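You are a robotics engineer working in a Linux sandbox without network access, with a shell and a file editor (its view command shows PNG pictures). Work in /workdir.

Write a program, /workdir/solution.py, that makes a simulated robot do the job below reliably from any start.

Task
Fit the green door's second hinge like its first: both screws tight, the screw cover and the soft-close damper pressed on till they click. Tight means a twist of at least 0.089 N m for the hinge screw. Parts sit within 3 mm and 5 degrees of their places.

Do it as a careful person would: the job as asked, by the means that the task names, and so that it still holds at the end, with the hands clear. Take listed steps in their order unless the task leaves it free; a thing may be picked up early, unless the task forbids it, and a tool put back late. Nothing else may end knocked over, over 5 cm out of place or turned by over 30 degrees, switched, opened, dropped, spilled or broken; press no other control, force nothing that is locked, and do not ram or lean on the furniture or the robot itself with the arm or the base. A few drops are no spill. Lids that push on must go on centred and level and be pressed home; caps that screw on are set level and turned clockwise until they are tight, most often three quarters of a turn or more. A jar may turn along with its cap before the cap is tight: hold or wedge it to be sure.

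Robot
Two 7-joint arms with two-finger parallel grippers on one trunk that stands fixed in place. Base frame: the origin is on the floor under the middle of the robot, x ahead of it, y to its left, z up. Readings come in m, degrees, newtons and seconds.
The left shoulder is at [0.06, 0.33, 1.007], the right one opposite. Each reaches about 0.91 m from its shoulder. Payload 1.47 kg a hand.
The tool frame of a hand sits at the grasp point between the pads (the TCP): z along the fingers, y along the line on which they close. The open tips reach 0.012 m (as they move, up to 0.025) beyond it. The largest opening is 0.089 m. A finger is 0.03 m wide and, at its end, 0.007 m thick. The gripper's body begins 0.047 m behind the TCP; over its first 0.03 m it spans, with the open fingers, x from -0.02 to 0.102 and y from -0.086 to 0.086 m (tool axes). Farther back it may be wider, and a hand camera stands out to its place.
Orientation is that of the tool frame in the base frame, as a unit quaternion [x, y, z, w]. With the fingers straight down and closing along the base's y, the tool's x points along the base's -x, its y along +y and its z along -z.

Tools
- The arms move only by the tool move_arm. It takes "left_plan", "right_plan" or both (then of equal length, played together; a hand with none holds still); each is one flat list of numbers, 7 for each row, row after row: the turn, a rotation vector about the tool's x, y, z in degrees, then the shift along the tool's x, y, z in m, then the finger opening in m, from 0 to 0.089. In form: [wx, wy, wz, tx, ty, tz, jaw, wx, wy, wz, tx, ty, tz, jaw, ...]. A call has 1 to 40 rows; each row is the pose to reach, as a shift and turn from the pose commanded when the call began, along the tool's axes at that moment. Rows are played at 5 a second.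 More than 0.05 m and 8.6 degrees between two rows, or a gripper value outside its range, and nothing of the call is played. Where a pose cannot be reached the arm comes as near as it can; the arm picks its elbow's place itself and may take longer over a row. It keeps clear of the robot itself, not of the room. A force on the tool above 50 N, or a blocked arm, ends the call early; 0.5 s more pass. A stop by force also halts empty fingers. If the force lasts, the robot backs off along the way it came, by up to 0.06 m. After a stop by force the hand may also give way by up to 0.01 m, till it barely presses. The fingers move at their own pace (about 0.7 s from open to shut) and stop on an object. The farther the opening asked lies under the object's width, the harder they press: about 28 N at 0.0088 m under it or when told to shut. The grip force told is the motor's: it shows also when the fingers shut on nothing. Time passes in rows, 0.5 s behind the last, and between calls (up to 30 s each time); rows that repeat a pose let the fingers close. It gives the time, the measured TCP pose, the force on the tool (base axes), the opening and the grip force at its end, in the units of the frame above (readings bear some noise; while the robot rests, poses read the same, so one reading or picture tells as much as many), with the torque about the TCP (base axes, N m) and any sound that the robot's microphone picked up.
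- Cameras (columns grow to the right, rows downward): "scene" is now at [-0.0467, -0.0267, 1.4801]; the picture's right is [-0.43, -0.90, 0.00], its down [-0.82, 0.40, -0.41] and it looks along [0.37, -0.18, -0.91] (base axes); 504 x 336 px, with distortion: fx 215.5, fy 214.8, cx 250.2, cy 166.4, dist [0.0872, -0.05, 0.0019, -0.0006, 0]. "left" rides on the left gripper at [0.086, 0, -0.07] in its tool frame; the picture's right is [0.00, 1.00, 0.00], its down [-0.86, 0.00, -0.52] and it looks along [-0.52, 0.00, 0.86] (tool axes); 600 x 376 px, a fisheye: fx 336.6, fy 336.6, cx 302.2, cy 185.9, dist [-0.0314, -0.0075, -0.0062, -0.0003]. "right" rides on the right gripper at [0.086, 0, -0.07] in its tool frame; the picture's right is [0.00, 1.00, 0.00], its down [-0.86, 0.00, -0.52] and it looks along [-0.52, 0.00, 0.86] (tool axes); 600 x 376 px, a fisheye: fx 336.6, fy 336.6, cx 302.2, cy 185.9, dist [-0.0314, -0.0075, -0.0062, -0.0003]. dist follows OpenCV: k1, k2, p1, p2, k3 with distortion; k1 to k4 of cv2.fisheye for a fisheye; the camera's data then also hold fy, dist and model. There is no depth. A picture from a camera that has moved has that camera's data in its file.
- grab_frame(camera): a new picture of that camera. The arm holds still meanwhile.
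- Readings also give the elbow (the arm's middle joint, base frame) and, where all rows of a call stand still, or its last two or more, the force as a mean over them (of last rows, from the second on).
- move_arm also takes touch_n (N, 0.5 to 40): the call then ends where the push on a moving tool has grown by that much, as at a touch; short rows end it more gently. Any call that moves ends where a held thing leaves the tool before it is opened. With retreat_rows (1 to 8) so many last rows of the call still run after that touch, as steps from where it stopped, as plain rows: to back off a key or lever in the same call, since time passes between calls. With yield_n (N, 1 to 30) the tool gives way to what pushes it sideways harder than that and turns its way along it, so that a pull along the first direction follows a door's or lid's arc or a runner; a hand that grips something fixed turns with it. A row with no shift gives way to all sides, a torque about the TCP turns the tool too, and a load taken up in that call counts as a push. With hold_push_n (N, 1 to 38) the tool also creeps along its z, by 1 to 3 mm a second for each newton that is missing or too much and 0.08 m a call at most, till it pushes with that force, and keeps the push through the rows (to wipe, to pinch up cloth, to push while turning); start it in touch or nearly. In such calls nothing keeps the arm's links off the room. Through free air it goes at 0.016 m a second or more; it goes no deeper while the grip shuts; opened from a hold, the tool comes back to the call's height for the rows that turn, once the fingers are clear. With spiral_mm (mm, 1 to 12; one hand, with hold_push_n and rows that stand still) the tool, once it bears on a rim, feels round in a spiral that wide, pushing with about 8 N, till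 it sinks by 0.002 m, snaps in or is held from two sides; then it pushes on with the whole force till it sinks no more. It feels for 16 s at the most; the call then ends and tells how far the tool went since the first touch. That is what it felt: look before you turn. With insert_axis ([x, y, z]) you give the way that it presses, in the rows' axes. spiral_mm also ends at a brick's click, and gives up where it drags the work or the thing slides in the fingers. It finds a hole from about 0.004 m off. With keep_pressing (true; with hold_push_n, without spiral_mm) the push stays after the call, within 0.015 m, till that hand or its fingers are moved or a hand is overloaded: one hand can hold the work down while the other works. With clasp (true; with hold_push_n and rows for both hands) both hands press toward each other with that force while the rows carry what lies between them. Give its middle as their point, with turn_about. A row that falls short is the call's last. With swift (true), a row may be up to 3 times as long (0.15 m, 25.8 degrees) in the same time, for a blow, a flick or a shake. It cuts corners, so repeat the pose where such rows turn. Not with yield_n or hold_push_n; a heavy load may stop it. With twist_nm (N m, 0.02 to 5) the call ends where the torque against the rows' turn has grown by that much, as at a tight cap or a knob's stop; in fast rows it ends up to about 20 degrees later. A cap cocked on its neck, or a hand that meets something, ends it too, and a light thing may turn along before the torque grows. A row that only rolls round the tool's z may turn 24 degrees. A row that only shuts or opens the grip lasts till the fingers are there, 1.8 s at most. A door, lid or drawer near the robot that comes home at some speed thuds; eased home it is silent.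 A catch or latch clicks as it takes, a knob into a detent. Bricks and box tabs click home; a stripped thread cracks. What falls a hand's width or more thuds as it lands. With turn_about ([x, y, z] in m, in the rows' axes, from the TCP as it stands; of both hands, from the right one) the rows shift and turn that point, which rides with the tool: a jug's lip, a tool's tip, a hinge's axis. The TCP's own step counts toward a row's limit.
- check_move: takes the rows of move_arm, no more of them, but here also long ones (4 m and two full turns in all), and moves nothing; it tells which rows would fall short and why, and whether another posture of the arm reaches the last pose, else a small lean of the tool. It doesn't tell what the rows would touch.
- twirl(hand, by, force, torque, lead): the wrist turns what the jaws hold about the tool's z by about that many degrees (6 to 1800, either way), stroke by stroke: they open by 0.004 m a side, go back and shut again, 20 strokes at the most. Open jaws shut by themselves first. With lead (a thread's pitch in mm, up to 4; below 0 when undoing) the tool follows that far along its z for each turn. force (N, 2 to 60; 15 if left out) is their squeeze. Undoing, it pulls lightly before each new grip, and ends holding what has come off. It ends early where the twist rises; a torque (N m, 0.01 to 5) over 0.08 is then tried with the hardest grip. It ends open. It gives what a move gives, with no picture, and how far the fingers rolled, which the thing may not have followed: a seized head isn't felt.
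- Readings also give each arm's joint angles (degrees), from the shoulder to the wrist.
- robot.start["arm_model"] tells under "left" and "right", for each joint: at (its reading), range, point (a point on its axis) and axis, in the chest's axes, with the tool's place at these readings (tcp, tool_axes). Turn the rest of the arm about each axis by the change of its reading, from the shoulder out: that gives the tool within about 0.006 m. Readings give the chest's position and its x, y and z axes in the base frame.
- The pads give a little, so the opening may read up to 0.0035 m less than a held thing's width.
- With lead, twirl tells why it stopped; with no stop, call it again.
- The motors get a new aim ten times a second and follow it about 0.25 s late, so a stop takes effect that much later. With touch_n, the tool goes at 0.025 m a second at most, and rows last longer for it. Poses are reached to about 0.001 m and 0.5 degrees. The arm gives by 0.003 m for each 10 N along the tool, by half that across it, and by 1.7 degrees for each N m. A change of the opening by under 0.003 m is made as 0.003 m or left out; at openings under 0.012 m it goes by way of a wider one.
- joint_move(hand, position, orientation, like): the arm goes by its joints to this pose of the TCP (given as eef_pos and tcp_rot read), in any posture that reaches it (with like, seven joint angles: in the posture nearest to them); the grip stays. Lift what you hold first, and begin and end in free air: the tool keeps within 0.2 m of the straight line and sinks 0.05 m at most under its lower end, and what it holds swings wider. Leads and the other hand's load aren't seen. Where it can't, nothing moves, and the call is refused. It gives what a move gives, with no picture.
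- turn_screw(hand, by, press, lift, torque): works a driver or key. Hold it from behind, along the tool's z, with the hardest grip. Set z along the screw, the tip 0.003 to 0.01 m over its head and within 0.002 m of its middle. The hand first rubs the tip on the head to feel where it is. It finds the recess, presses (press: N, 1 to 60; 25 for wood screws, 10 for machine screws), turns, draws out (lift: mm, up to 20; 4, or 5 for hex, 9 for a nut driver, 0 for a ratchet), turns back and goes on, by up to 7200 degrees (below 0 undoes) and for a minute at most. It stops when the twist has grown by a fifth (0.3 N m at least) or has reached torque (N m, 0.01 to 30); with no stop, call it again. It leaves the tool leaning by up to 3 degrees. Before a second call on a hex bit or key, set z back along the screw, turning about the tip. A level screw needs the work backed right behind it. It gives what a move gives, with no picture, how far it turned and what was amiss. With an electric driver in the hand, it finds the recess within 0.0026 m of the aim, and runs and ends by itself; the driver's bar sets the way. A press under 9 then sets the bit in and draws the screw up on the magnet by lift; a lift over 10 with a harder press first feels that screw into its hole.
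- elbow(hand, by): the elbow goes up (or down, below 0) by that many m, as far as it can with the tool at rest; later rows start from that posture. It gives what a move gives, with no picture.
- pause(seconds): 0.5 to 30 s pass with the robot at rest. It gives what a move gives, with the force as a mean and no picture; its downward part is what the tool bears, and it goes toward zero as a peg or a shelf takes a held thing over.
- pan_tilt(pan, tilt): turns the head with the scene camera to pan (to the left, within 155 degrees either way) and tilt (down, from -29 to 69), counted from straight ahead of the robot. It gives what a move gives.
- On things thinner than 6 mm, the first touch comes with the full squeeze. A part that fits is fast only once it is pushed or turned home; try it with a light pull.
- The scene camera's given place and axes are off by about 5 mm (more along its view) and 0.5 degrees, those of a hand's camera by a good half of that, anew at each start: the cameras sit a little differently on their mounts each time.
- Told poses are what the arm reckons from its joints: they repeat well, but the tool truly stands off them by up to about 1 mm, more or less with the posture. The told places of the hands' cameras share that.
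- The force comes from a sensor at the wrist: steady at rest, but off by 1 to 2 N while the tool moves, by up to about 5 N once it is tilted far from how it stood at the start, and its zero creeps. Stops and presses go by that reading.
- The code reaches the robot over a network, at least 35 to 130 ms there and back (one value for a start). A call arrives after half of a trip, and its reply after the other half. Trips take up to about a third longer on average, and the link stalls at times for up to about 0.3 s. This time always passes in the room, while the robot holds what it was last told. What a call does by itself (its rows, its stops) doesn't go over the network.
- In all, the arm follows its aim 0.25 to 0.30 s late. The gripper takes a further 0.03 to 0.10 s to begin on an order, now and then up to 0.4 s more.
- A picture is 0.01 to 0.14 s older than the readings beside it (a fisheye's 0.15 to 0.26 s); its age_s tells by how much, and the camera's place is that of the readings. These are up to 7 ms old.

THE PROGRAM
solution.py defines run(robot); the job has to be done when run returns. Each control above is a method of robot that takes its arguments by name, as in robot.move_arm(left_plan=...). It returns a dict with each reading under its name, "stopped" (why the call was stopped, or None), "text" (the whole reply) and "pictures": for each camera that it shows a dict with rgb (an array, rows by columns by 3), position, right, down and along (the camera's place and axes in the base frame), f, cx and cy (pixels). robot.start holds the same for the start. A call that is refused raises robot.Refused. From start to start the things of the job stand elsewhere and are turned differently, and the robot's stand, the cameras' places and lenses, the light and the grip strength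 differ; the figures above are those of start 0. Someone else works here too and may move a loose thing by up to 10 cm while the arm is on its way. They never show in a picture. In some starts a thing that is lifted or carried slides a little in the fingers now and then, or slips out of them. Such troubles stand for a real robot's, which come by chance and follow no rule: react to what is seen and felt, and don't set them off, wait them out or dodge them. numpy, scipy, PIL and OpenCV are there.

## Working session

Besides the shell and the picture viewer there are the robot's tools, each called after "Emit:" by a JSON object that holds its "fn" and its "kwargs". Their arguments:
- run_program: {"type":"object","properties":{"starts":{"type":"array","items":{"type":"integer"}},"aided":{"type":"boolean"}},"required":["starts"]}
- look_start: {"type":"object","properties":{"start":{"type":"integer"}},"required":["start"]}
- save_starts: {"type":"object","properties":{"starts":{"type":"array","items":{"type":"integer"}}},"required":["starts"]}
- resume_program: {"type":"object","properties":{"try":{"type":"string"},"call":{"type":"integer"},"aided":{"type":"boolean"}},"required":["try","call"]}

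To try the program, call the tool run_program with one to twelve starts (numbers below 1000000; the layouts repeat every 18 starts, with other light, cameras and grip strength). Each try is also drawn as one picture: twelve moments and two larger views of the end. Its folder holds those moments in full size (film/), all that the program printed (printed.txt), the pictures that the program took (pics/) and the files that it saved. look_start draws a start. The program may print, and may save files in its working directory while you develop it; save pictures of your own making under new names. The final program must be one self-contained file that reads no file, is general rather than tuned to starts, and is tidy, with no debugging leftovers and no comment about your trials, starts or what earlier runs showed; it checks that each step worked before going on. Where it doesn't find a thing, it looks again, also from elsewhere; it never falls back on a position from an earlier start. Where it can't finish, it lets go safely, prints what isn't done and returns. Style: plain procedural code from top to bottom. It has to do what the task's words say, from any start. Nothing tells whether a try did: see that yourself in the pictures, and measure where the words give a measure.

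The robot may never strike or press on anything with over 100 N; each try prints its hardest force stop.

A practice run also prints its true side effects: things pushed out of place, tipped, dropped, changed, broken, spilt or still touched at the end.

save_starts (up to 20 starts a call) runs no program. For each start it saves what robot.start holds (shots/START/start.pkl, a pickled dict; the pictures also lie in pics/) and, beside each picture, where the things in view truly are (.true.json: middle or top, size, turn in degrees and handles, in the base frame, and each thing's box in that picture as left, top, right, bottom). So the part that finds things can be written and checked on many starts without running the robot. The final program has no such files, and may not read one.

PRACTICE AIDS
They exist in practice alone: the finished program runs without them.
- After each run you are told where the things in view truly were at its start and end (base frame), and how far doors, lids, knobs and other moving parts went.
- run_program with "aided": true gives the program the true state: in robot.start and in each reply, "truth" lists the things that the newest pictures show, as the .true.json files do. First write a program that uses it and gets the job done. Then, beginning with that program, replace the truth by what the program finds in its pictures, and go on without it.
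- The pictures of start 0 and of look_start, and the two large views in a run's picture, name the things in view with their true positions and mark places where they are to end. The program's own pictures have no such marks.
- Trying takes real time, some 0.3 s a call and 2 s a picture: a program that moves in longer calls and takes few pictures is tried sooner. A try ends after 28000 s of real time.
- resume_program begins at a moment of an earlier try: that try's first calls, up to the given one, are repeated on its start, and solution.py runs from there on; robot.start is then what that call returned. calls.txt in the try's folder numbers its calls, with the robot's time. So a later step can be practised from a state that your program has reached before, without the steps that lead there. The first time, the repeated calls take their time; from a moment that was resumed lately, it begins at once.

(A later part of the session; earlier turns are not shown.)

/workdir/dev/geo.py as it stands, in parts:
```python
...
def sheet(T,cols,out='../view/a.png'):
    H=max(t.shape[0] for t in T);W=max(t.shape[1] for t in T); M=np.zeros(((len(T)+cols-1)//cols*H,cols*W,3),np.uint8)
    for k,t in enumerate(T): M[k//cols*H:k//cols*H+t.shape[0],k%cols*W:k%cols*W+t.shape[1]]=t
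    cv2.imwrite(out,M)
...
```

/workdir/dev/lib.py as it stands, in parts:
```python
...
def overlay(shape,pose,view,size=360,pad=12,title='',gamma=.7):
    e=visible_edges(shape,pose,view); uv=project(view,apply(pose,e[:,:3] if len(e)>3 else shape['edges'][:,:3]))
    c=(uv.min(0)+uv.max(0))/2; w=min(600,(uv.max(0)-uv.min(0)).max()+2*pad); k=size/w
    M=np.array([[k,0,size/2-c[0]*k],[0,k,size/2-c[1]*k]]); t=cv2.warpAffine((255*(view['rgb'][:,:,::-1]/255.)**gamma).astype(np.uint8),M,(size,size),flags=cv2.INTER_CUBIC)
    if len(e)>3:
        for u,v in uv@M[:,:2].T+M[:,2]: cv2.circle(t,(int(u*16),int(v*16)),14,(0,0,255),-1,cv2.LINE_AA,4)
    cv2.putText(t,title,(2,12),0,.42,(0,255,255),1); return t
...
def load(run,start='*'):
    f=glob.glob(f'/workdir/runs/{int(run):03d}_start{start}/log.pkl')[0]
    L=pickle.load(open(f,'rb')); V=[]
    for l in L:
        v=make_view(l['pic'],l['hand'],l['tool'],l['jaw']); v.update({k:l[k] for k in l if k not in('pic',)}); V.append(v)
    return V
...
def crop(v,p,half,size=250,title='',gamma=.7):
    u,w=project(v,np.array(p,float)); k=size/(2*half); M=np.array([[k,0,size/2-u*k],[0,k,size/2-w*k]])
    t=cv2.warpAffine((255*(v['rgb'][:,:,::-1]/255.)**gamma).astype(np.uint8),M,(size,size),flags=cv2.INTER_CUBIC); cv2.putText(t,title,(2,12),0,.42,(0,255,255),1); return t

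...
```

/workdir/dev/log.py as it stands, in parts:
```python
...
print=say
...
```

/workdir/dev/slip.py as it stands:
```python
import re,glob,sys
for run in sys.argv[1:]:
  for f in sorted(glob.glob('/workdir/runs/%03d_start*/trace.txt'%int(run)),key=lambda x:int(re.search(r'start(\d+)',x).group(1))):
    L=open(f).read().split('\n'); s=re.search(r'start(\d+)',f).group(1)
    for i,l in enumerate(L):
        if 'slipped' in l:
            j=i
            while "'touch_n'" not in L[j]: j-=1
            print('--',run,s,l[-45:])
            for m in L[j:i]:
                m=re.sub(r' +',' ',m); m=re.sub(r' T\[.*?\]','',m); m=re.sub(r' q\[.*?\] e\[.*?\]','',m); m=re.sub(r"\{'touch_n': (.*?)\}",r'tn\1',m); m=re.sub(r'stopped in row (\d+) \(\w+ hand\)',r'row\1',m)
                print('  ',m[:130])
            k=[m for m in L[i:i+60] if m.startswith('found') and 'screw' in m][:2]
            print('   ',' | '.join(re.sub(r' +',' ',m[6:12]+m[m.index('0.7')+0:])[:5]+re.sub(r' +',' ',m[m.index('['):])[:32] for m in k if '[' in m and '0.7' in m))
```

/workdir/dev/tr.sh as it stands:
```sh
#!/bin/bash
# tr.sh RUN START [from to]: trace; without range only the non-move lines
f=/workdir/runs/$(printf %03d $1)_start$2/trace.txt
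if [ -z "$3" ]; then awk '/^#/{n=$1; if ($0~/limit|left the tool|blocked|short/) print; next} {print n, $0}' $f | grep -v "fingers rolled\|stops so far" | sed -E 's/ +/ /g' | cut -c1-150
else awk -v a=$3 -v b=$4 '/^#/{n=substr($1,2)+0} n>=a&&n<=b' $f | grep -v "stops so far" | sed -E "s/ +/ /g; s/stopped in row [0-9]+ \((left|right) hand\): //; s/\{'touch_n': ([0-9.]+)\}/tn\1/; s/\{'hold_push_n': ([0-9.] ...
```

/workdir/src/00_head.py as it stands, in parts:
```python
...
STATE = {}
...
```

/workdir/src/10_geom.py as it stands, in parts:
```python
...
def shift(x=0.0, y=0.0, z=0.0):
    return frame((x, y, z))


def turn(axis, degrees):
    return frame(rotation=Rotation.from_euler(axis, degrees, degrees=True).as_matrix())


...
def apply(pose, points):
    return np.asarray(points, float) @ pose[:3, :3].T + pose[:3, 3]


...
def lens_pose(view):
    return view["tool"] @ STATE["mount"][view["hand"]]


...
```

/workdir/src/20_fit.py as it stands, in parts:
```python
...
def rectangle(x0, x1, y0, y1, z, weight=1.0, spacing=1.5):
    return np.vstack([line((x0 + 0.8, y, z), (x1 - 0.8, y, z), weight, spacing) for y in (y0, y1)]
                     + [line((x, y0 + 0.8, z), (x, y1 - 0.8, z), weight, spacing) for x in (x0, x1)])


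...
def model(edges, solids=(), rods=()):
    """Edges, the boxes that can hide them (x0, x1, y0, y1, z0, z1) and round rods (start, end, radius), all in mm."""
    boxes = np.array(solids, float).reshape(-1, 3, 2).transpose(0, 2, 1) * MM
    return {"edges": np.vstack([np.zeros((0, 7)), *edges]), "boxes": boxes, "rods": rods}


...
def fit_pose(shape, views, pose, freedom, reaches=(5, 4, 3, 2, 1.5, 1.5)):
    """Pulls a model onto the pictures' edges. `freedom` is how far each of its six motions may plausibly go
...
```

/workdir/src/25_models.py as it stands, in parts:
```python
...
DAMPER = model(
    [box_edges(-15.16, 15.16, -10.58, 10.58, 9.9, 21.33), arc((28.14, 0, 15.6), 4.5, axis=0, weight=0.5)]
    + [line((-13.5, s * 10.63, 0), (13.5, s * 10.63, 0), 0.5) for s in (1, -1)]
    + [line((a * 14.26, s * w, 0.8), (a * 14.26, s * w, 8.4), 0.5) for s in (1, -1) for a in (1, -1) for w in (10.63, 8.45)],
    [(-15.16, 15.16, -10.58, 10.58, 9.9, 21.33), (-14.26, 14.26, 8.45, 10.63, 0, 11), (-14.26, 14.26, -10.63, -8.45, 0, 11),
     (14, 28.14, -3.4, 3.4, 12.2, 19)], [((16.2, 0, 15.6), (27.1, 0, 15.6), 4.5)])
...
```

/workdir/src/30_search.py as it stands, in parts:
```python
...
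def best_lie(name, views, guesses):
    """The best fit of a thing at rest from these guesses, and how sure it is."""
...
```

Emit:
{"fn": "run_program", "kwargs": {"starts": [11,26,30,2], "aided": true}}

```text
start 11: the program ran to its end; ended at 420 s after 173 calls; force stops 0; side effects: none; picture: runs/044_start11/film.png
truly, at the start (base frame, m): loose cup hinge middle [0.265, -0.125, 0.756], turned 18.0 degrees; hinge screw middle [0.279, -0.227, 0.743], turned 165.0 degrees; hinge screw middle [0.298, -0.28, 0.743], turned -120.0 degrees; hinge screw cover middle [0.328, -0.01, 0.745], turned 94.0 degrees; soft-close damper middle [0.37, 0.239, 0.751], turned 0.0 degrees; electric cross screwdriver middle [0.483, -0.252, 0.899], turned -82.0 degrees; way bar (green end pushed in: it drives in; red: o middle [0.479, -0.253, 0.848], slid to 0.005 (shut -0.005, open 0.005); electric cross screwdriver shaft middle [0.484, -0.252, 0.795], turned to 0.0 degrees (shut 0.0, open 360.0); tool block middle [0.484, -0.252, 0.775], turned -82.0 degrees; handover label middle [0.433, 0.335, 0.8], turned -90.0 degrees; hinge leaflet middle [0.705, -0.005, 0.873], turned -91.0 degrees; label feeder middle [0.474, 0.335, 0.77], turned -90.0 degrees
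truly, at the end (base frame, m): loose cup hinge middle [0.265, -0.125, 0.756], turned 18.0 degrees; hinge screw middle [0.485, 0.004, 0.765], turned 9.0 degrees; hinge screw middle [0.445, -0.192, 0.743], turned -29.0 degrees; hinge screw cover middle [0.328, -0.01, 0.745], turned 94.0 degrees; soft-close damper middle [0.37, 0.239, 0.751], turned 0.0 degrees; handover box middle [0.357, 0.61, 0.741], turned -90.0 degrees; handover box right outer wall middle [0.357, 0.497, 0.741], turned to -0.0 degrees (shut 90.0, open 0.0); handover box right back ear middle [0.437, 0.507, 0.741], turned to 0.0 degrees (shut 90.0, open 0.0); handover box back wall middle [0.438, 0.61, 0.741], turned to -0.0 degrees (shut 90.0, open 0.0); handover box right wall top middle [0.357, 0.464, 0.741], turned to -0.0 degrees (shut 90.0, open 0.0); handover box right front ear middle [0.278, 0.508, 0.741], turned to -0.0 degrees (shut 90.0, open 0.0); handover box front wall middle [0.276, 0.61, 0.741], turned to 0.0 degrees (shut 90.0, open 0.0); handover box right inner wall middle [0.357, 0.432, 0.741], turned to -0.0 degrees (shut 90.0, open 0.0); handover label middle [0.433, 0.335, 0.8], turned -90.0 degrees; handover box right lid wing middle [0.518, 0.516, 0.741], turned to 0.0 degrees (shut 90.0, open 0.0); handover box lid middle [0.518, 0.61, 0.741], turned to -0.0 degrees (shut 90.0, open 0.0)
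truly, parts that move: way bar (green end pushed in: it drives in; red: o slides from -5 (shut) to 5 (open) mm: 5 at the start, 5 to 5 on the way, 5 at the end; electric cross screwdriver shaft turns from 0 (shut) to 360 (open) degrees: 0 at the start, 0 to 0 on the way, 0 at the end; handover box right outer wall turns from 90 (shut) to 0 (open) degrees: -0 at the start, -0 to -0 on the way, -0 at the end; handover box back wall turns from 90 (shut) to 0 (open) degrees: -0 at the start, -0 to -0 on the way, -0 at the end; handover box right back ear turns from 90 (shut) to 0 (open) degrees: 0 at the start, 0 to 0 on the way, 0 at the end; handover box right wall top turns from 90 (shut) to 0 (open) degrees: -0 at the start, -0 to -0 on the way, -0 at the end; handover box front wall turns from 90 (shut) to 0 (open) degrees: 0 at the start, 0 to 0 on the way, 0 at the end; handover box right front ear turns from 90 (shut) to 0 (open) degrees: -0 at the start, -0 to -0 on the way, -0 at the end
lay the parts out: the first screw has slipped in the right hand
lay the parts out: there is no room to get at the second screw
lay the parts out: there is no room to get at the second screw
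lay the parts out: there is no room to get at the second screw
lay the parts out: there is no room to get at the second screw
Done: the hinge is fitted.
== end at call 173 t 419.8

start 26: the program ran to its end; ended at 831 s after 419 calls; force stops 0; side effects: none; picture: runs/044_start26/film.png
truly, at the start (base frame, m): loose cup hinge middle [0.314, -0.354, 0.752], turned 172.0 degrees; hinge screw middle [0.33, -0.124, 0.743], turned 151.0 degrees; hinge screw middle [0.355, -0.052, 0.743], turned -152.0 degrees; hinge screw cover middle [0.392, -0.206, 0.745], turned -37.0 degrees; soft-close damper middle [0.361, 0.066, 0.751], turned -172.0 degrees; electric cross screwdriver middle [0.495, -0.331, 0.899], turned -113.0 degrees; way bar (green end pushed in: it drives in; red: o middle [0.49, -0.33, 0.848], slid to 0.005 (shut -0.005, open 0.005); electric cross screwdriver shaft middle [0.495, -0.332, 0.795], turned to 0.0 degrees (shut 0.0, open 360.0); tool block middle [0.496, -0.332, 0.775], turned -113.0 degrees; handover label middle [0.483, 0.235, 0.8], turned -90.0 degrees; label feeder middle [0.524, 0.235, 0.77], turned -90.0 degrees; hinge leaflet middle [0.759, -0.115, 0.873], turned -90.0 degrees; handover box right inner wall middle [0.407, 0.332, 0.741], turned to -0.0 degrees (shut 90.0, open 0.0); handover box right wall top middle [0.407, 0.364, 0.741], turned to -0.0 degrees (shut 90.0, open 0.0); handover box right outer wall middle [0.407, 0.397, 0.741], turned to -0.0 degrees (shut 90.0, open 0.0); handover box right back ear middle [0.487, 0.407, 0.741], turned to 0.0 degrees (shut 90.0, open 0.0)
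truly, at the end (base frame, m): loose cup hinge middle [0.437, -0.156, 0.766], turned -90.0 degrees; hinge screw middle [0.474, -0.133, 0.767], turned 75.0 degrees; hinge screw cover middle [0.392, -0.206, 0.745], turned -37.0 degrees; soft-close damper middle [0.376, -0.084, 0.751], turned 0.0 degrees; electric cross screwdriver middle [0.495, -0.331, 0.899], turned -113.0 degrees; handover box middle [0.407, 0.51, 0.741], turned -90.0 degrees; handover box left outer wall middle [0.407, 0.623, 0.741], turned to -0.0 degrees (shut 90.0, open 0.0); handover box front wall middle [0.326, 0.51, 0.741], turned to 0.0 degrees (shut 90.0, open 0.0); handover box left front ear middle [0.328, 0.612, 0.741], turned to -0.0 degrees (shut 90.0, open 0.0); handover box left wall top middle [0.407, 0.656, 0.741], turned to -0.0 degrees (shut 90.0, open 0.0); way bar (green end pushed in: it drives in; red: o middle [0.49, -0.33, 0.848], slid to 0.005 (shut -0.005, open 0.005); handover box back wall middle [0.488, 0.51, 0.741], turned to -0.0 degrees (shut 90.0, open 0.0); handover box left back ear middle [0.487, 0.612, 0.741], turned to 0.0 degrees (shut 90.0, open 0.0); handover box left inner wall middle [0.407, 0.688, 0.741], turned to -0.0 degrees (shut 90.0, open 0.0); handover box right front ear middle [0.328, 0.408, 0.741], turned to -0.0 degrees (shut 90.0, open 0.0); handover box right outer wall middle [0.407, 0.397, 0.741], turned to -0.0 degrees (shut 90.0, open 0.0)
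truly, parts that move: way bar (green end pushed in: it drives in; red: o slides from -5 (shut) to 5 (open) mm: 5 at the start, 5 to 5 on the way, 5 at the end; electric cross screwdriver shaft turns from 0 (shut) to 360 (open) degrees: 0 at the start, 0 to 0 on the way, 0 at the end; handover box right inner wall turns from 90 (shut) to 0 (open) degrees: -0 at the start, -0 to -0 on the way, -0 at the end; handover box right wall top turns from 90 (shut) to 0 (open) degrees: -0 at the start, -0 to -0 on the way, -0 at the end; handover box right outer wall turns from 90 (shut) to 0 (open) degrees: -0 at the start, -0 to -0 on the way, -0 at the end; handover box right back ear turns from 90 (shut) to 0 (open) degrees: 0 at the start, 0 to 0 on the way, 0 at the end; handover box left outer wall turns from 90 (shut) to 0 (open) degrees: -0 at the start, -0 to -0 on the way, -0 at the end; handover box front wall turns from 90 (shut) to 0 (open) degrees: 0 at the start, 0 to 0 on the way, 0 at the end
Done: the hinge is fitted.
== end at call 419 t 831.0

start 30: the program ran to its end; ended at 829 s after 417 calls; force stops 0; side effects: none; picture: runs/044_start30/film.png
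truly, at the start (base frame, m): loose cup hinge middle [0.317, -0.281, 0.756], turned 100.0 degrees; hinge screw middle [0.33, -0.068, 0.743], turned 113.0 degrees; hinge screw middle [0.369, -0.203, 0.743], turned 156.0 degrees; hinge screw cover middle [0.255, -0.164, 0.745], turned 67.0 degrees; soft-close damper middle [0.284, 0.05, 0.751], turned 87.0 degrees; electric cross screwdriver middle [0.508, -0.296, 0.899], turned -60.0 degrees; way bar (green end pushed in: it drives in; red: o middle [0.504, -0.298, 0.848], slid to 0.005 (shut -0.005, open 0.005); electric cross screwdriver shaft middle [0.509, -0.295, 0.795], turned to 0.0 degrees (shut 0.0, open 360.0); tool block middle [0.509, -0.295, 0.775], turned -60.0 degrees; handover label middle [0.433, 0.285, 0.8], turned -90.0 degrees; label feeder middle [0.474, 0.285, 0.77], turned -90.0 degrees; hinge leaflet middle [0.706, -0.095, 0.873], turned -92.0 degrees
truly, at the end (base frame, m): loose cup hinge middle [0.387, -0.105, 0.766], turned -90.0 degrees; hinge screw middle [0.424, -0.083, 0.767], turned 120.0 degrees; hinge screw cover middle [0.255, -0.164, 0.745], turned 67.0 degrees; soft-close damper middle [0.324, -0.035, 0.751], turned 0.0 degrees; handover box middle [0.357, 0.56, 0.741], turned -90.0 degrees; handover box back wall middle [0.438, 0.56, 0.741], turned to -0.0 degrees (shut 90.0, open 0.0); electric cross screwdriver middle [0.508, -0.296, 0.899], turned -60.0 degrees; handover box front wall middle [0.276, 0.56, 0.741], turned to 0.0 degrees (shut 90.0, open 0.0); handover box left outer wall middle [0.357, 0.673, 0.741], turned to -0.0 degrees (shut 90.0, open 0.0); handover box right outer wall middle [0.357, 0.447, 0.741], turned to -0.0 degrees (shut 90.0, open 0.0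); handover box left back ear middle [0.437, 0.662, 0.741], turned to 0.0 degrees (shut 90.0, open 0.0); handover box right back ear middle [0.437, 0.457, 0.741], turned to 0.0 degrees (shut 90.0, open 0.0); handover box lid middle [0.518, 0.56, 0.741], turned to -0.0 degrees (shut 90.0, open 0.0); handover box left front ear middle [0.278, 0.662, 0.741], turned to -0.0 degrees (shut 90.0, open 0.0); handover box right front ear middle [0.278, 0.458, 0.741], turned to -0.0 degrees (shut 90.0, open 0.0); handover box left wall top middle [0.357, 0.706, 0.741], turned to -0.0 degrees (shut 90.0, open 0.0)
truly, parts that move: way bar (green end pushed in: it drives in; red: o slides from -5 (shut) to 5 (open) mm: 5 at the start, 5 to 5 on the way, 5 at the end; electric cross screwdriver shaft turns from 0 (shut) to 360 (open) degrees: 0 at the start, 0 to 0 on the way, 0 at the end; handover box back wall turns from 90 (shut) to 0 (open) degrees: -0 at the start, -0 to -0 on the way, -0 at the end; handover box front wall turns from 90 (shut) to 0 (open) degrees: 0 at the start, 0 to 0 on the way, 0 at the end; handover box right outer wall turns from 90 (shut) to 0 (open) degrees: -0 at the start, -0 to -0 on the way, -0 at the end; handover box left outer wall turns from 90 (shut) to 0 (open) degrees: -0 at the start, -0 to -0 on the way, -0 at the end; handover box right back ear turns from 90 (shut) to 0 (open) degrees: 0 at the start, 0 to 0 on the way, 0 at the end; handover box left back ear turns from 90 (shut) to 0 (open) degrees: 0 at the start, 0 to 0 on the way, 0 at the end
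Done: the hinge is fitted.
== end at call 417 t 829.4

start 2: the program ran to its end; ended at 958 s after 459 calls; force stops 0; side effects: none; picture: runs/044_start2/film.png
truly, at the start (base frame, m): loose cup hinge middle [0.263, -0.186, 0.752], turned -2.0 degrees; hinge screw middle [0.334, 0.18, 0.744], turned 178.0 degrees; hinge screw middle [0.347, -0.109, 0.743], turned -160.0 degrees; hinge screw cover middle [0.349, -0.03, 0.745], turned 92.0 degrees; soft-close damper middle [0.27, 0.022, 0.751], turned -144.0 degrees; electric cross screwdriver middle [0.552, -0.181, 0.899], turned -91.0 degrees; way bar (green end pushed in: it drives in; red: o middle [0.547, -0.181, 0.848], slid to 0.005 (shut -0.005, open 0.005); electric cross screwdriver shaft middle [0.552, -0.181, 0.795], turned to 0.0 degrees (shut 0.0, open 360.0); tool block middle [0.553, -0.181, 0.775], turned -91.0 degrees; handover label middle [0.433, 0.385, 0.8], turned -90.0 degrees; label feeder middle [0.474, 0.385, 0.77], turned -90.0 degrees; hinge leaflet middle [0.709, 0.035, 0.873], turned -90.0 degrees
truly, at the end (base frame, m): loose cup hinge middle [0.388, -0.005, 0.767], turned -90.0 degrees; hinge screw middle [0.424, -0.028, 0.767], turned 78.0 degrees; hinge screw middle [0.424, 0.017, 0.767], turned 73.0 degrees; hinge screw cover middle [0.484, 0.053, 0.767], turned 0.0 degrees; soft-close damper middle [0.27, 0.022, 0.751], turned -144.0 degrees; handover label middle [0.433, 0.385, 0.8], turned -90.0 degrees; handover box right outer wall middle [0.357, 0.547, 0.741], turned to -0.0 degrees (shut 90.0, open 0.0); handover box right wall top middle [0.357, 0.514, 0.741], turned to -0.0 degrees (shut 90.0, open 0.0); handover box right back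 ear middle [0.437, 0.557, 0.741], turned to 0.0 degrees (shut 90.0, open 0.0); handover box right inner wall middle [0.357, 0.482, 0.741], turned to -0.0 degrees (shut 90.0, open 0.0); handover box right front ear middle [0.278, 0.558, 0.741], turned to -0.0 degrees (shut 90.0, open 0.0); handover box middle [0.357, 0.66, 0.741], turned -90.0 degrees; handover box back wall middle [0.438, 0.66, 0.741], turned to -0.0 degrees (shut 90.0, open 0.0); handover box right lid wing middle [0.518, 0.566, 0.741], turned to 0.0 degrees (shut 90.0, open 0.0); handover box front wall middle [0.276, 0.66, 0.741], turned to 0.0 degrees (shut 90.0, open 0.0); label feeder middle [0.474, 0.385, 0.77], turned -90.0 degrees
truly, parts that move: way bar (green end pushed in: it drives in; red: o slides from -5 (shut) to 5 (open) mm: 5 at the start, 5 to 5 on the way, 5 at the end; electric cross screwdriver shaft turns from 0 (shut) to 360 (open) degrees: 0 at the start, 0 to 0 on the way, 0 at the end; handover box right outer wall turns from 90 (shut) to 0 (open) degrees: -0 at the start, -0 to -0 on the way, -0 at the end; handover box right wall top turns from 90 (shut) to 0 (open) degrees: -0 at the start, -0 to -0 on the way, -0 at the end; handover box right back ear turns from 90 (shut) to 0 (open) degrees: 0 at the start, 0 to 0 on the way, 0 at the end; handover box right inner wall turns from 90 (shut) to 0 (open) degrees: -0 at the start, -0 to -0 on the way, -0 at the end; handover box right front ear turns from 90 (shut) to 0 (open) degrees: -0 at the start, -0 to -0 on the way, -0 at the end; handover box back wall turns from 90 (shut) to 0 (open) degrees: -0 at the start, -0 to -0 on the way, -0 at the end
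Done: the hinge is fitted.
== end at call 459 t 957.8
```

```bash
cd /workdir/dev; python3 st.py 44; for s in 26 30 2; do ./tr.sh 44 $s | grep -A1 -B1 "TURNED" | grep -v "seen\|^--" | sed "s/'name': '[a-z -]*', //; s/'size.*'yaw/'yaw/" | cut -c1-170; done; ./tr.sh 44 11 | sed -n 9,22p | cut -c1-120; python3 slip.py 44 | cut -c1-110
```

```text
2 |0 pk2(2.0) pk1(0.4) pull3.0 pk1(0.6) pull5.6 Done: th ex 9
11 |0 !the first screw has slipped in the right hand! THUD !there is no room to get at the second screw! !there is no room to get at the second screw! !there is no room to get at the second screw! !there is no room to get at the second screw! Done: th ex 8
26 |0 pk1(0.4) pk1(0.8) pull6.0 pk1(0.6) pull5.9 Done: th ex 8
30 |0 held(hinge 0.63 7.3) pk1(1.2) pk1(0.3) pull5.8 pk1(0.5) pull6.0 Done: th ex 9
#229 found damper 0.22 0.25 0.24 0.23 0.29 0.4 0.26 0.29 0.3 0.4 0.51 0.52 0.3 0.21 [ 526.81 -113.6 772.36 -4.94 0. -90.16]
#229 TURNED damper [ 526.81 -113.6 772.36 -4.94 0. -90.16] [{'centre': [0.534, -0.104, 0.773], 'size': [0.022, 0.045, 0.0
#281 found damper 0.3 0.28 0.24 0.24 0.27 0.25 0.35 0.34 0.28 0.37 0.45 0.46 0.57 0.3 [ 528.13 -101.59 782.98 -5.66 -0.09 180. ]
#281 TURNED damper [ 528.13 -101.59 782.98 -5.66 -0.09 180. ] [{'centre': [0.534, -0.102, 0.773], 'size': [0.022, 0.045, 
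#333 found damper 0.22 0.25 0.23 0.23 0.28 0.36 0.34 0.36 0.31 0.46 0.57 0.57 0.46 0.21 [529.23 -85.6 772.95 -4.56 0.01 89.99]
#333 TURNED damper [529.23 -85.6 772.95 -4.56 0.01 89.99] [{'centre': [0.535, -0.097, 0.773], 'size': [0.022, 0.045, 0.02
#386 found damper 0.25 0.27 0.24 0.24 0.27 0.4 0.25 0.34 0.31 0.59 0.51 0.51 0.42 0.18 [ 527.31 -100.54 762.25 -8.22 -0.08 -0.07]
#386 TURNED damper [ 527.31 -100.54 762.25 -8.22 -0.08 -0.07] [{'centre': [0.535, -0.102, 0.773], 'size': [0.022, 0.045, 
#227 found damper 0.28 0.27 0.26 0.25 0.27 0.34 0.32 0.33 0.28 0.42 0.54 0.53 0.4 0.25 [491.02 -64.55 772.91 173.64 -0.07 89.96]
#227 TURNED damper [491.02 -64.55 772.91 173.64 -0.07 89.96] [{'centre': [0.486, -0.053, 0.773], 'size': [0.022, 0.045, 0
#279 found damper 0.31 0.26 0.23 0.21 0.28 0.25 0.3 0.44 0.29 0.45 0.44 0.39 0.65 0.35 [ 491.13 -50.99 783.78 175.36 -0.14 -179.97]
#279 TURNED damper [ 491.13 -50.99 783.78 175.36 -0.14 -179.97] [{'centre': [0.485, -0.051, 0.773], 'size': [0.022, 0.045
#332 found damper 0.24 0.25 0.25 0.23 0.28 0.32 0.31 0.4 0.3 0.47 0.51 0.61 0.42 0.23 [492.27 -35.76 773.22 176.23 -0.02 -89.87]
#332 TURNED damper [492.27 -35.76 773.22 176.23 -0.02 -89.87] [{'centre': [0.485, -0.046, 0.773], 'size': [0.022, 0.045, 
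#385 found damper 0.23 0.29 0.25 0.22 0.28 0.25 0.3 0.34 0.29 0.64 0.52 0.52 0.42 0.21 [490.62 -50.71 762.17 174.21 -0.07 0.12]
#385 TURNED damper [490.62 -50.71 762.17 174.21 -0.07 0.12] [{'centre': [0.484, -0.05, 0.773], 'size': [0.022, 0.045, 0.0
#266 found cover 0.34 0.19 0.15 0.19 0.28 0.46 0.37 0.25 0.49 0.29 [ 484.43 37.79 771.27 -54.39 89.97 -139.2 ]
#266 TURNED cover [ 484.43 37.79 771.27 -54.39 89.97 -139.2 ] [{'centre': [0.483, 0.044, 0.77], 'size': [0.062, 0.017, 0.
#318 found cover 0.4 0.16 0.21 0.2 0.29 0.46 0.38 0.59 0.27 0.71 [ 484.13 45.85 773.39 -95.52 -0.05 -179.94]
#318 TURNED cover [ 484.13 45.85 773.39 -95.52 -0.05 -179.94] [{'centre': [0.484, 0.047, 0.767], 'size': [0.062, 0.017, 0
#370 found cover 0.32 0.2 0.15 0.2 0.29 0.53 0.37 0.24 0.56 0.33 [483.6 37.75 771.28 48.57 89.92 -36.81]
#370 TURNED cover [483.6 37.75 771.28 48.57 89.92 -36.81] [{'centre': [0.483, 0.044, 0.77], 'size': [0.062, 0.017, 0.01],
#422 found cover 0.33 0.16 0.2 0.19 0.3 0.53 0.37 0.58 0.25 0.72 [483.59 42.69 773.01 -95.37 -0.02 180. ]
#422 TURNED cover [483.59 42.69 773.01 -95.37 -0.02 180. ] [{'centre': [0.483, 0.044, 0.767], 'size': [0.062, 0.017, 0.01
#42 found second screw 0.18 0.15 0.6 [ 282.37 -224.75 744.44 -140.58 12.53 0.74]
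#47 first screw seen 0.63 [ 301.54 -279.64 744.42 -167.33 12.56 0.15]
#49 first screw seen 0.05 [ 316.01 -261.95 744.42 109.07 12.5 0.23]
#66 found first screw 0.0 0.1 0.09 0.67 [ 240.98 -252.73 744.45 162.27 12.5 -1.24]
#71 first screw seen 0.59 [ 240.53 -252.74 744.47 158.23 12.4 -2.11]
#73 first screw seen 0.62 [ 240.51 -252.42 744.47 158.08 12.41 -2.14]
#79 t150 r p[430.8 -58.4 803.6] f-51 tilt1.7 F[ 0.1 0.1 -0.1] T[-0.01 0. 0.01] jaw0.0 g22 q[ 22 14 14 129 -6 39 91] e[ 1
#79 lay the parts out: the first screw has slipped in the right hand
#82 t156 joint_move r p[ 430.7 -490.1 1061.6] f-39 tilt0.3 F[-0.9 -3.8 -1.1] T[ 0.43 -0.08 -0.02] jaw0.0 g22 q[ 8 -16 -2
#84 {'heard': 'thud'}
#98 found hinge 0.7 0.16 0.14 0.13 0.12 0.11 0.08 [257.89 -99.86 755.13 109.18 -5.45 -10.16]
#98 found damper 0.61 [369.99 232.92 740.82 89.43 0.39 0.24]
#98 found cover 0.83 [328.06 -9.34 740.32 4.25 -0.05 -0. ]
#98 found first screw 0.13 0.1 0.65 [ 282.98 -224.73 744.42 -143.43 12.52 0.12]
-- 44 11 the first screw has slipped in the right hand
   #75 t142 r tn2.5 p[ 244. -250. 766.5] f-21 tilt4.9 F[ 0.2 -0.1 0.3] jaw18.1 g0 row7: TOUCH
   #76 t144 r {'hold_push_n': 3.5} p[ 244.1 -250.2 766.4] f-21 tilt4.8 F[ 1.2 -0.8 3. ] jaw18.1 g0 
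   #77 t145 r p[ 244.1 -250. 765.7] f-21 tilt4.7 F[-0.3 0.8 3.3] jaw9.2 g28 
   #78 t146 r p[ 243.4 -250.8 776.3] f-21 tilt4.8 F[ 0.1 -0.2 -0.2] jaw9.2 g28 
   #79 t150 r p[430.8 -58.4 803.6] f-51 tilt1.7 F[ 0.1 0.1 -0.1] jaw0.0 g22 row16: the held thing left the too
    
```

```bash
cd /workdir/dev; ./tr.sh 44 11 74 86 | cut -c1-200; grep -n "^#82\|^#79" ../runs/044_start11/trace.txt | cut -c150-600; sed -n 78,86p ../runs/044_start11/calls.txt | cut -c1-200
```

```text
#74 t140 r p[ 242.8 -251. 787. ] f-21 tilt5.0 F[ 0.3 -0.1 0.4] T[0.03 0.04 0.01] jaw18.1 g0 q[ 22 -33 6 179 0 37 48] e[ -5 -37 128] 
#75 t142 r tn2.5 p[ 244. -250. 766.5] f-21 tilt4.9 F[ 0.2 -0.1 0.3] T[0.02 0.01 0.01] jaw18.1 g0 q[ 21 -25 7 180 -1 29 49] e[ -1 -35 130] TOUCH
#76 t144 r push3.5 p[ 244.1 -250.2 766.4] f-21 tilt4.8 F[ 1.2 -0.8 3. ] T[ 0.07 -0.02 0. ] jaw18.1 g0 q[ 21 -25 7 180 -1 28 49] e[ -1 -35 130] 
#77 t145 r p[ 244.1 -250. 765.7] f-21 tilt4.7 F[-0.3 0.8 3.3] T[0.06 0.01 0.01] jaw9.2 g28 q[ 21 -25 7 180 -1 28 49] e[ -1 -35 130] 
#78 t146 r p[ 243.4 -250.8 776.3] f-21 tilt4.8 F[ 0.1 -0.2 -0.2] T[0.03 0. 0.01] jaw9.2 g28 q[ 21 -29 6 180 0 32 48] e[ -3 -36 129] 
#79 t150 r p[430.8 -58.4 803.6] f-51 tilt1.7 F[ 0.1 0.1 -0.1] T[-0.01 0. 0.01] jaw0.0 g22 q[ 22 14 14 129 -6 39 91] e[ 17 -27 128] the held thing left the tool; the comma
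lay the parts out: the first screw has slipped in the right hand
#80 t152 pause r {'seconds': 1.0} p[430.9 -58.2 803.7] f-51 tilt1.6 F[0.1 0.2 0. ] T[-0.04 -0.01 0.01] jaw0.0 g22 q[ 22 14 14 129 -6 39 91] e[ 17 -27 128] 
#81 t154 r p[ 430.8 -58.7 1049.6] f-51 tilt1.4 F[ 0.2 -0.2 -0.4] T[0.02 0.02 0.01] jaw0.0 g22 q[ 21 -3 15 106 1 78 86] e[ 9 -30 130] 
#82 t156 joint_move r p[ 430.7 -490.1 1061.6] f-39 tilt0.3 F[-0.9 -3.8 -1.1] T[ 0.43 -0.08 -0.02] jaw0.0 g22 q[ 8 -16 -27 116 -8 79 22] e[ 2 -36 130] stopped (right hand)
#83 t160 joint_move r p[ 303.7 -184.6 1050.4] f155 tilt0.1 F[ 0.1 -0.2 -0.2] T[0.03 0. 0. ] jaw0.0 g22 q[ 33 -39 -2 137 -1 82 -123] e[ -6 -41 127] 
#84 t162 r p[ 305.3 -185.4 919. ] f155 tilt0.2 F[0.2 0. 0.1] T[0. 0.01 0. ] jaw88.8 g0 q[ 33 -35 -3 156 -2 59 -123] e[ -4 -40 128] 
 {'heard': 'thud'}
#85 pic 20 right 
#86 t163 r p[ 305.2 -185.6 1049.8] f155 tilt0.3 F[ 0. -0.1 -0.1] T[ 0.02 -0.01 0. ] jaw88.8 g0 q[ 34 -39 -2 137 -2 82 -123] e[ -6 -41 127] 
ped in row 16 (right hand): the held thing left the tool; the commanded pose is now the measured one
 -36 130] stopped (right hand): the held thing left the tool; the commanded pose is now the measured one
78 146.1 s move_arm
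79 150.4 s move_arm
80 152.0 s pause
81 154.0 s move_arm
82 156.0 s joint_move
83 159.7 s joint_move
84 161.6 s move_arm
85 161.7 s grab_frame
86 163.1 s move_arm
```

```bash
cd /workdir/dev; cat > a1.py <<'E'
from lib import *
ims=[]
V=load(44,2)
idx=[i for i,v in enumerate(V) if abs(v['tool'][2,3]-.83)<.003 and v['call']>260 and v['jaw']>.08]
print([(i,V[i]['call']) for i in idx])
for k in range(4):
    I=idx[4*k:4*k+4]
    for i in [I[0]-4,I[0]-1,I[0],I[2],I[3]+2]:
        v=V[i]; STATE.update(v['state']); p=V[I[0]]['state']['things']['cover']
        ims.append(crop(v,apply(p,[0,0,.005]),130*.12/np.linalg.norm(lens_pose(v)[:3,3]-p[:3,3]),280,str(i)))
sheet(ims,5)
E
python3 a1.py
```

```text
[(44, 270), (45, 274), (46, 279), (47, 283), (54, 322), (55, 326), (56, 331), (57, 335), (64, 374), (65, 378), (66, 383), (67, 387), (74, 426), (75, 430), (76, 436), (77, 440)]
```

View /workdir/view/a.png

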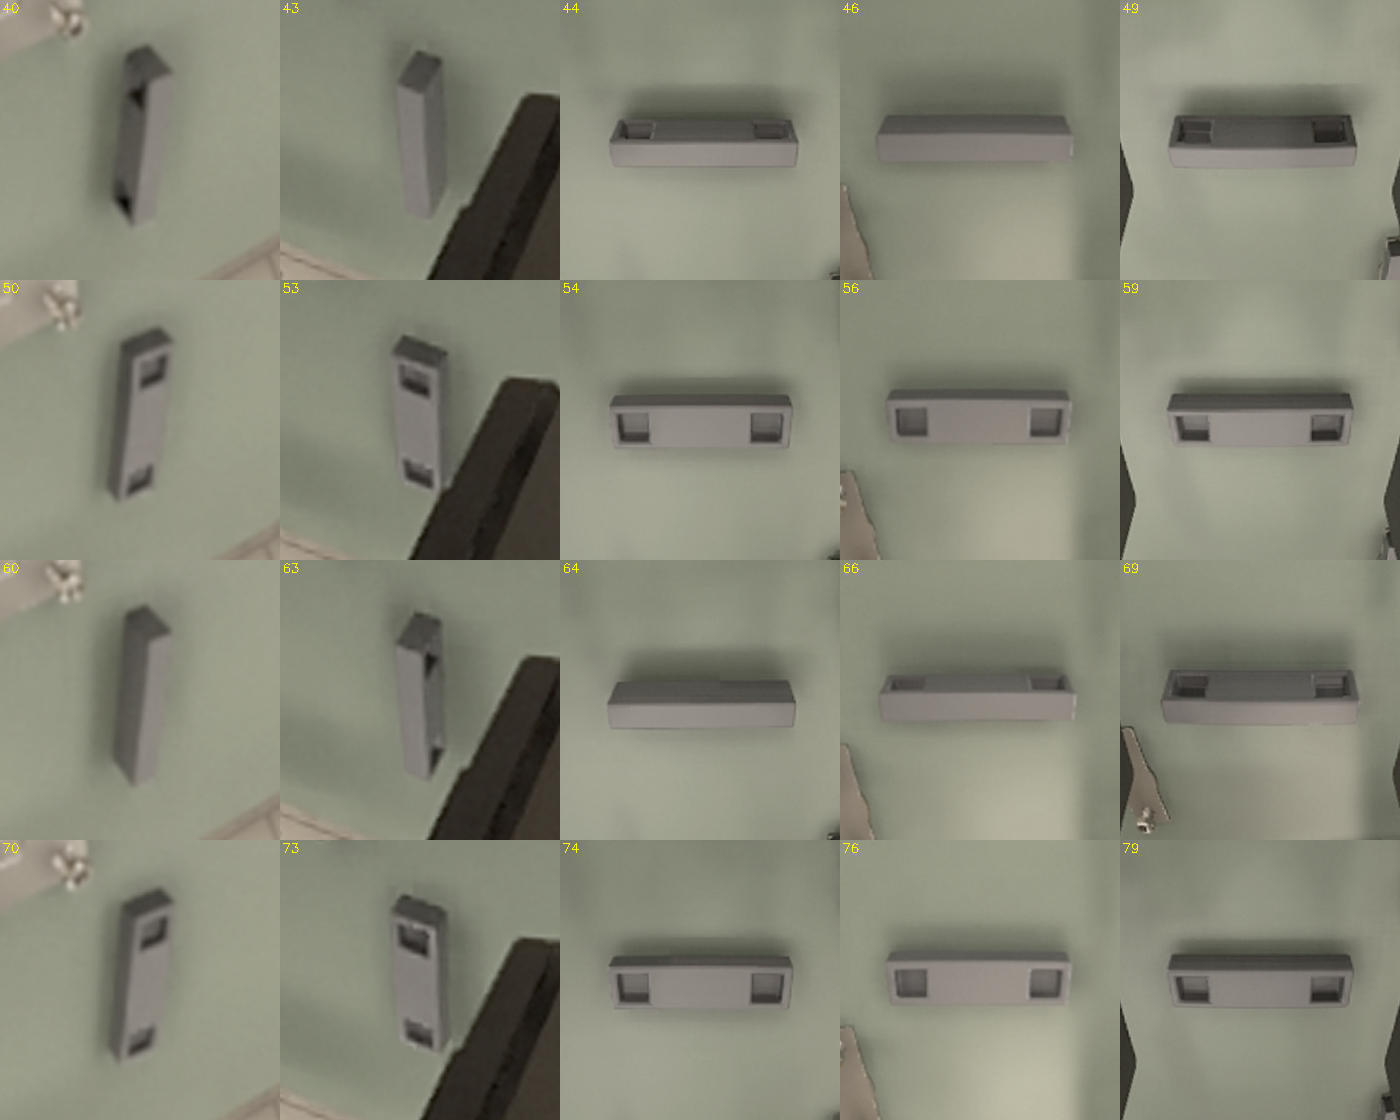

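```bash
cd /workdir/dev; cat > a1.py <<'E'
from lib import *
POCKETS = model([rectangle(-5.25, 5.25, y - 5.25, y + 5.25, 0) for y in (-22.5, 22.5)], [(-8.25, 8.25, -30.75, 30.75, 0, 10)])
ims=[]
for s,name,ax,zc in ((2,'cover','y',.005),(26,'damper','x',.01066),(30,'damper','x',.01066)):
  V=load(44,s)
  idx=[i for i,v in enumerate(V) if abs(v['tool'][2,3]-.83)<.003 and v['call']>220 and v['jaw']>.08]
  for k in range(4):
    I=idx[4*k:4*k+4]; STATE.update(V[I[0]]['state']); p=STATE['things'][name]; q=p@shift(z=zc)@turn(ax,180)@shift(z=-zc)
    out=[]
    for views in [V[I[0]-4:I[0]]]+[[V[i]] for i in (I[0],I[2],I[3]+1,I[3]+2)]:
        f=[best_lie(name,views,[x]) for x in (p,q)]
        o='%.2f/%.2f'%(f[0][1],f[1][1])
        if name=='cover': o+=' (%.2f/%.2f)'%tuple(fit_pose(POCKETS,views,x[0],[.7]*6,(3,2,1.5))[1] for x in f)
        out.append(o)
    print(s,k,p[:3,2].round(1),' | '.join(out))
    if s==26:
        for i in (I[0]-1,I[0],I[2],I[3]+2): ims.append(overlay(DAMPER,best_lie(name,[V[i]],[p])[0],V[i],240,20))
sheet(ims,8)
E
python3 a1.py
```

```text
2 0 [ 0.1  1.  -0. ] 0.49/0.55 (0.54/0.38) | 0.62/0.57 (0.40/0.00) | 0.61/0.42 (0.00/0.23) | 0.51/0.60 (0.58/0.00) | 0.55/0.72 (0.38/0.00)
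2 1 [ 0. -0. -1.] 0.71/0.59 (0.88/0.00) | 0.73/0.55 (0.60/0.00) | 0.71/0.54 (0.81/0.00) | 0.81/0.61 (0.58/0.00) | 0.68/0.56 (0.63/0.00)
2 2 [0.1 1.  0. ] 0.56/0.64 (0.35/0.44) | 0.58/0.64 (0.19/0.00) | 0.45/0.51 (0.00/0.26) | 0.53/0.38 (0.00/0.52) | 0.63/0.41 (0.00/0.61)
2 3 [-0. -0. -1.] 0.72/0.58 (0.84/0.00) | 0.62/0.50 (0.66/0.00) | 0.54/0.54 (0.82/0.00) | 0.70/0.57 (0.70/0.00) | 0.77/0.72 (0.58/0.00)
26 0 [ 0.1  1.  -0. ] 0.52/0.41 | 0.51/0.40 | 0.58/0.34 | 0.48/0.40 | 0.55/0.43
26 1 [ 0. -0. -1.] 0.57/0.37 | 0.48/0.26 | 0.48/0.27 | 0.46/0.32 | 0.54/0.32
26 2 [-0.1 -1.   0. ] 0.58/0.43 | 0.50/0.32 | 0.57/0.45 | 0.50/0.30 | 0.45/0.30
26 3 [-0.  0.  1.] 0.59/0.42 | 0.41/0.31 | 0.49/0.26 | 0.52/0.40 | 0.61/0.35
30 0 [0.1 1.  0. ] 0.54/0.45 | 0.52/0.34 | 0.48/0.30 | 0.50/0.38 | 0.60/0.39
30 1 [-0. -0. -1.] 0.66/0.45 | 0.52/0.32 | 0.45/0.26 | 0.58/0.39 | 0.51/0.28
30 2 [-0.1 -1.   0. ] 0.62/0.45 | 0.59/0.41 | 0.57/0.41 | 0.54/0.38 | 0.47/0.30
30 3 [0. 0. 1.] 0.64/0.41 | 0.51/0.28 | 0.49/0.31 | 0.52/0.33 | 0.61/0.39
```

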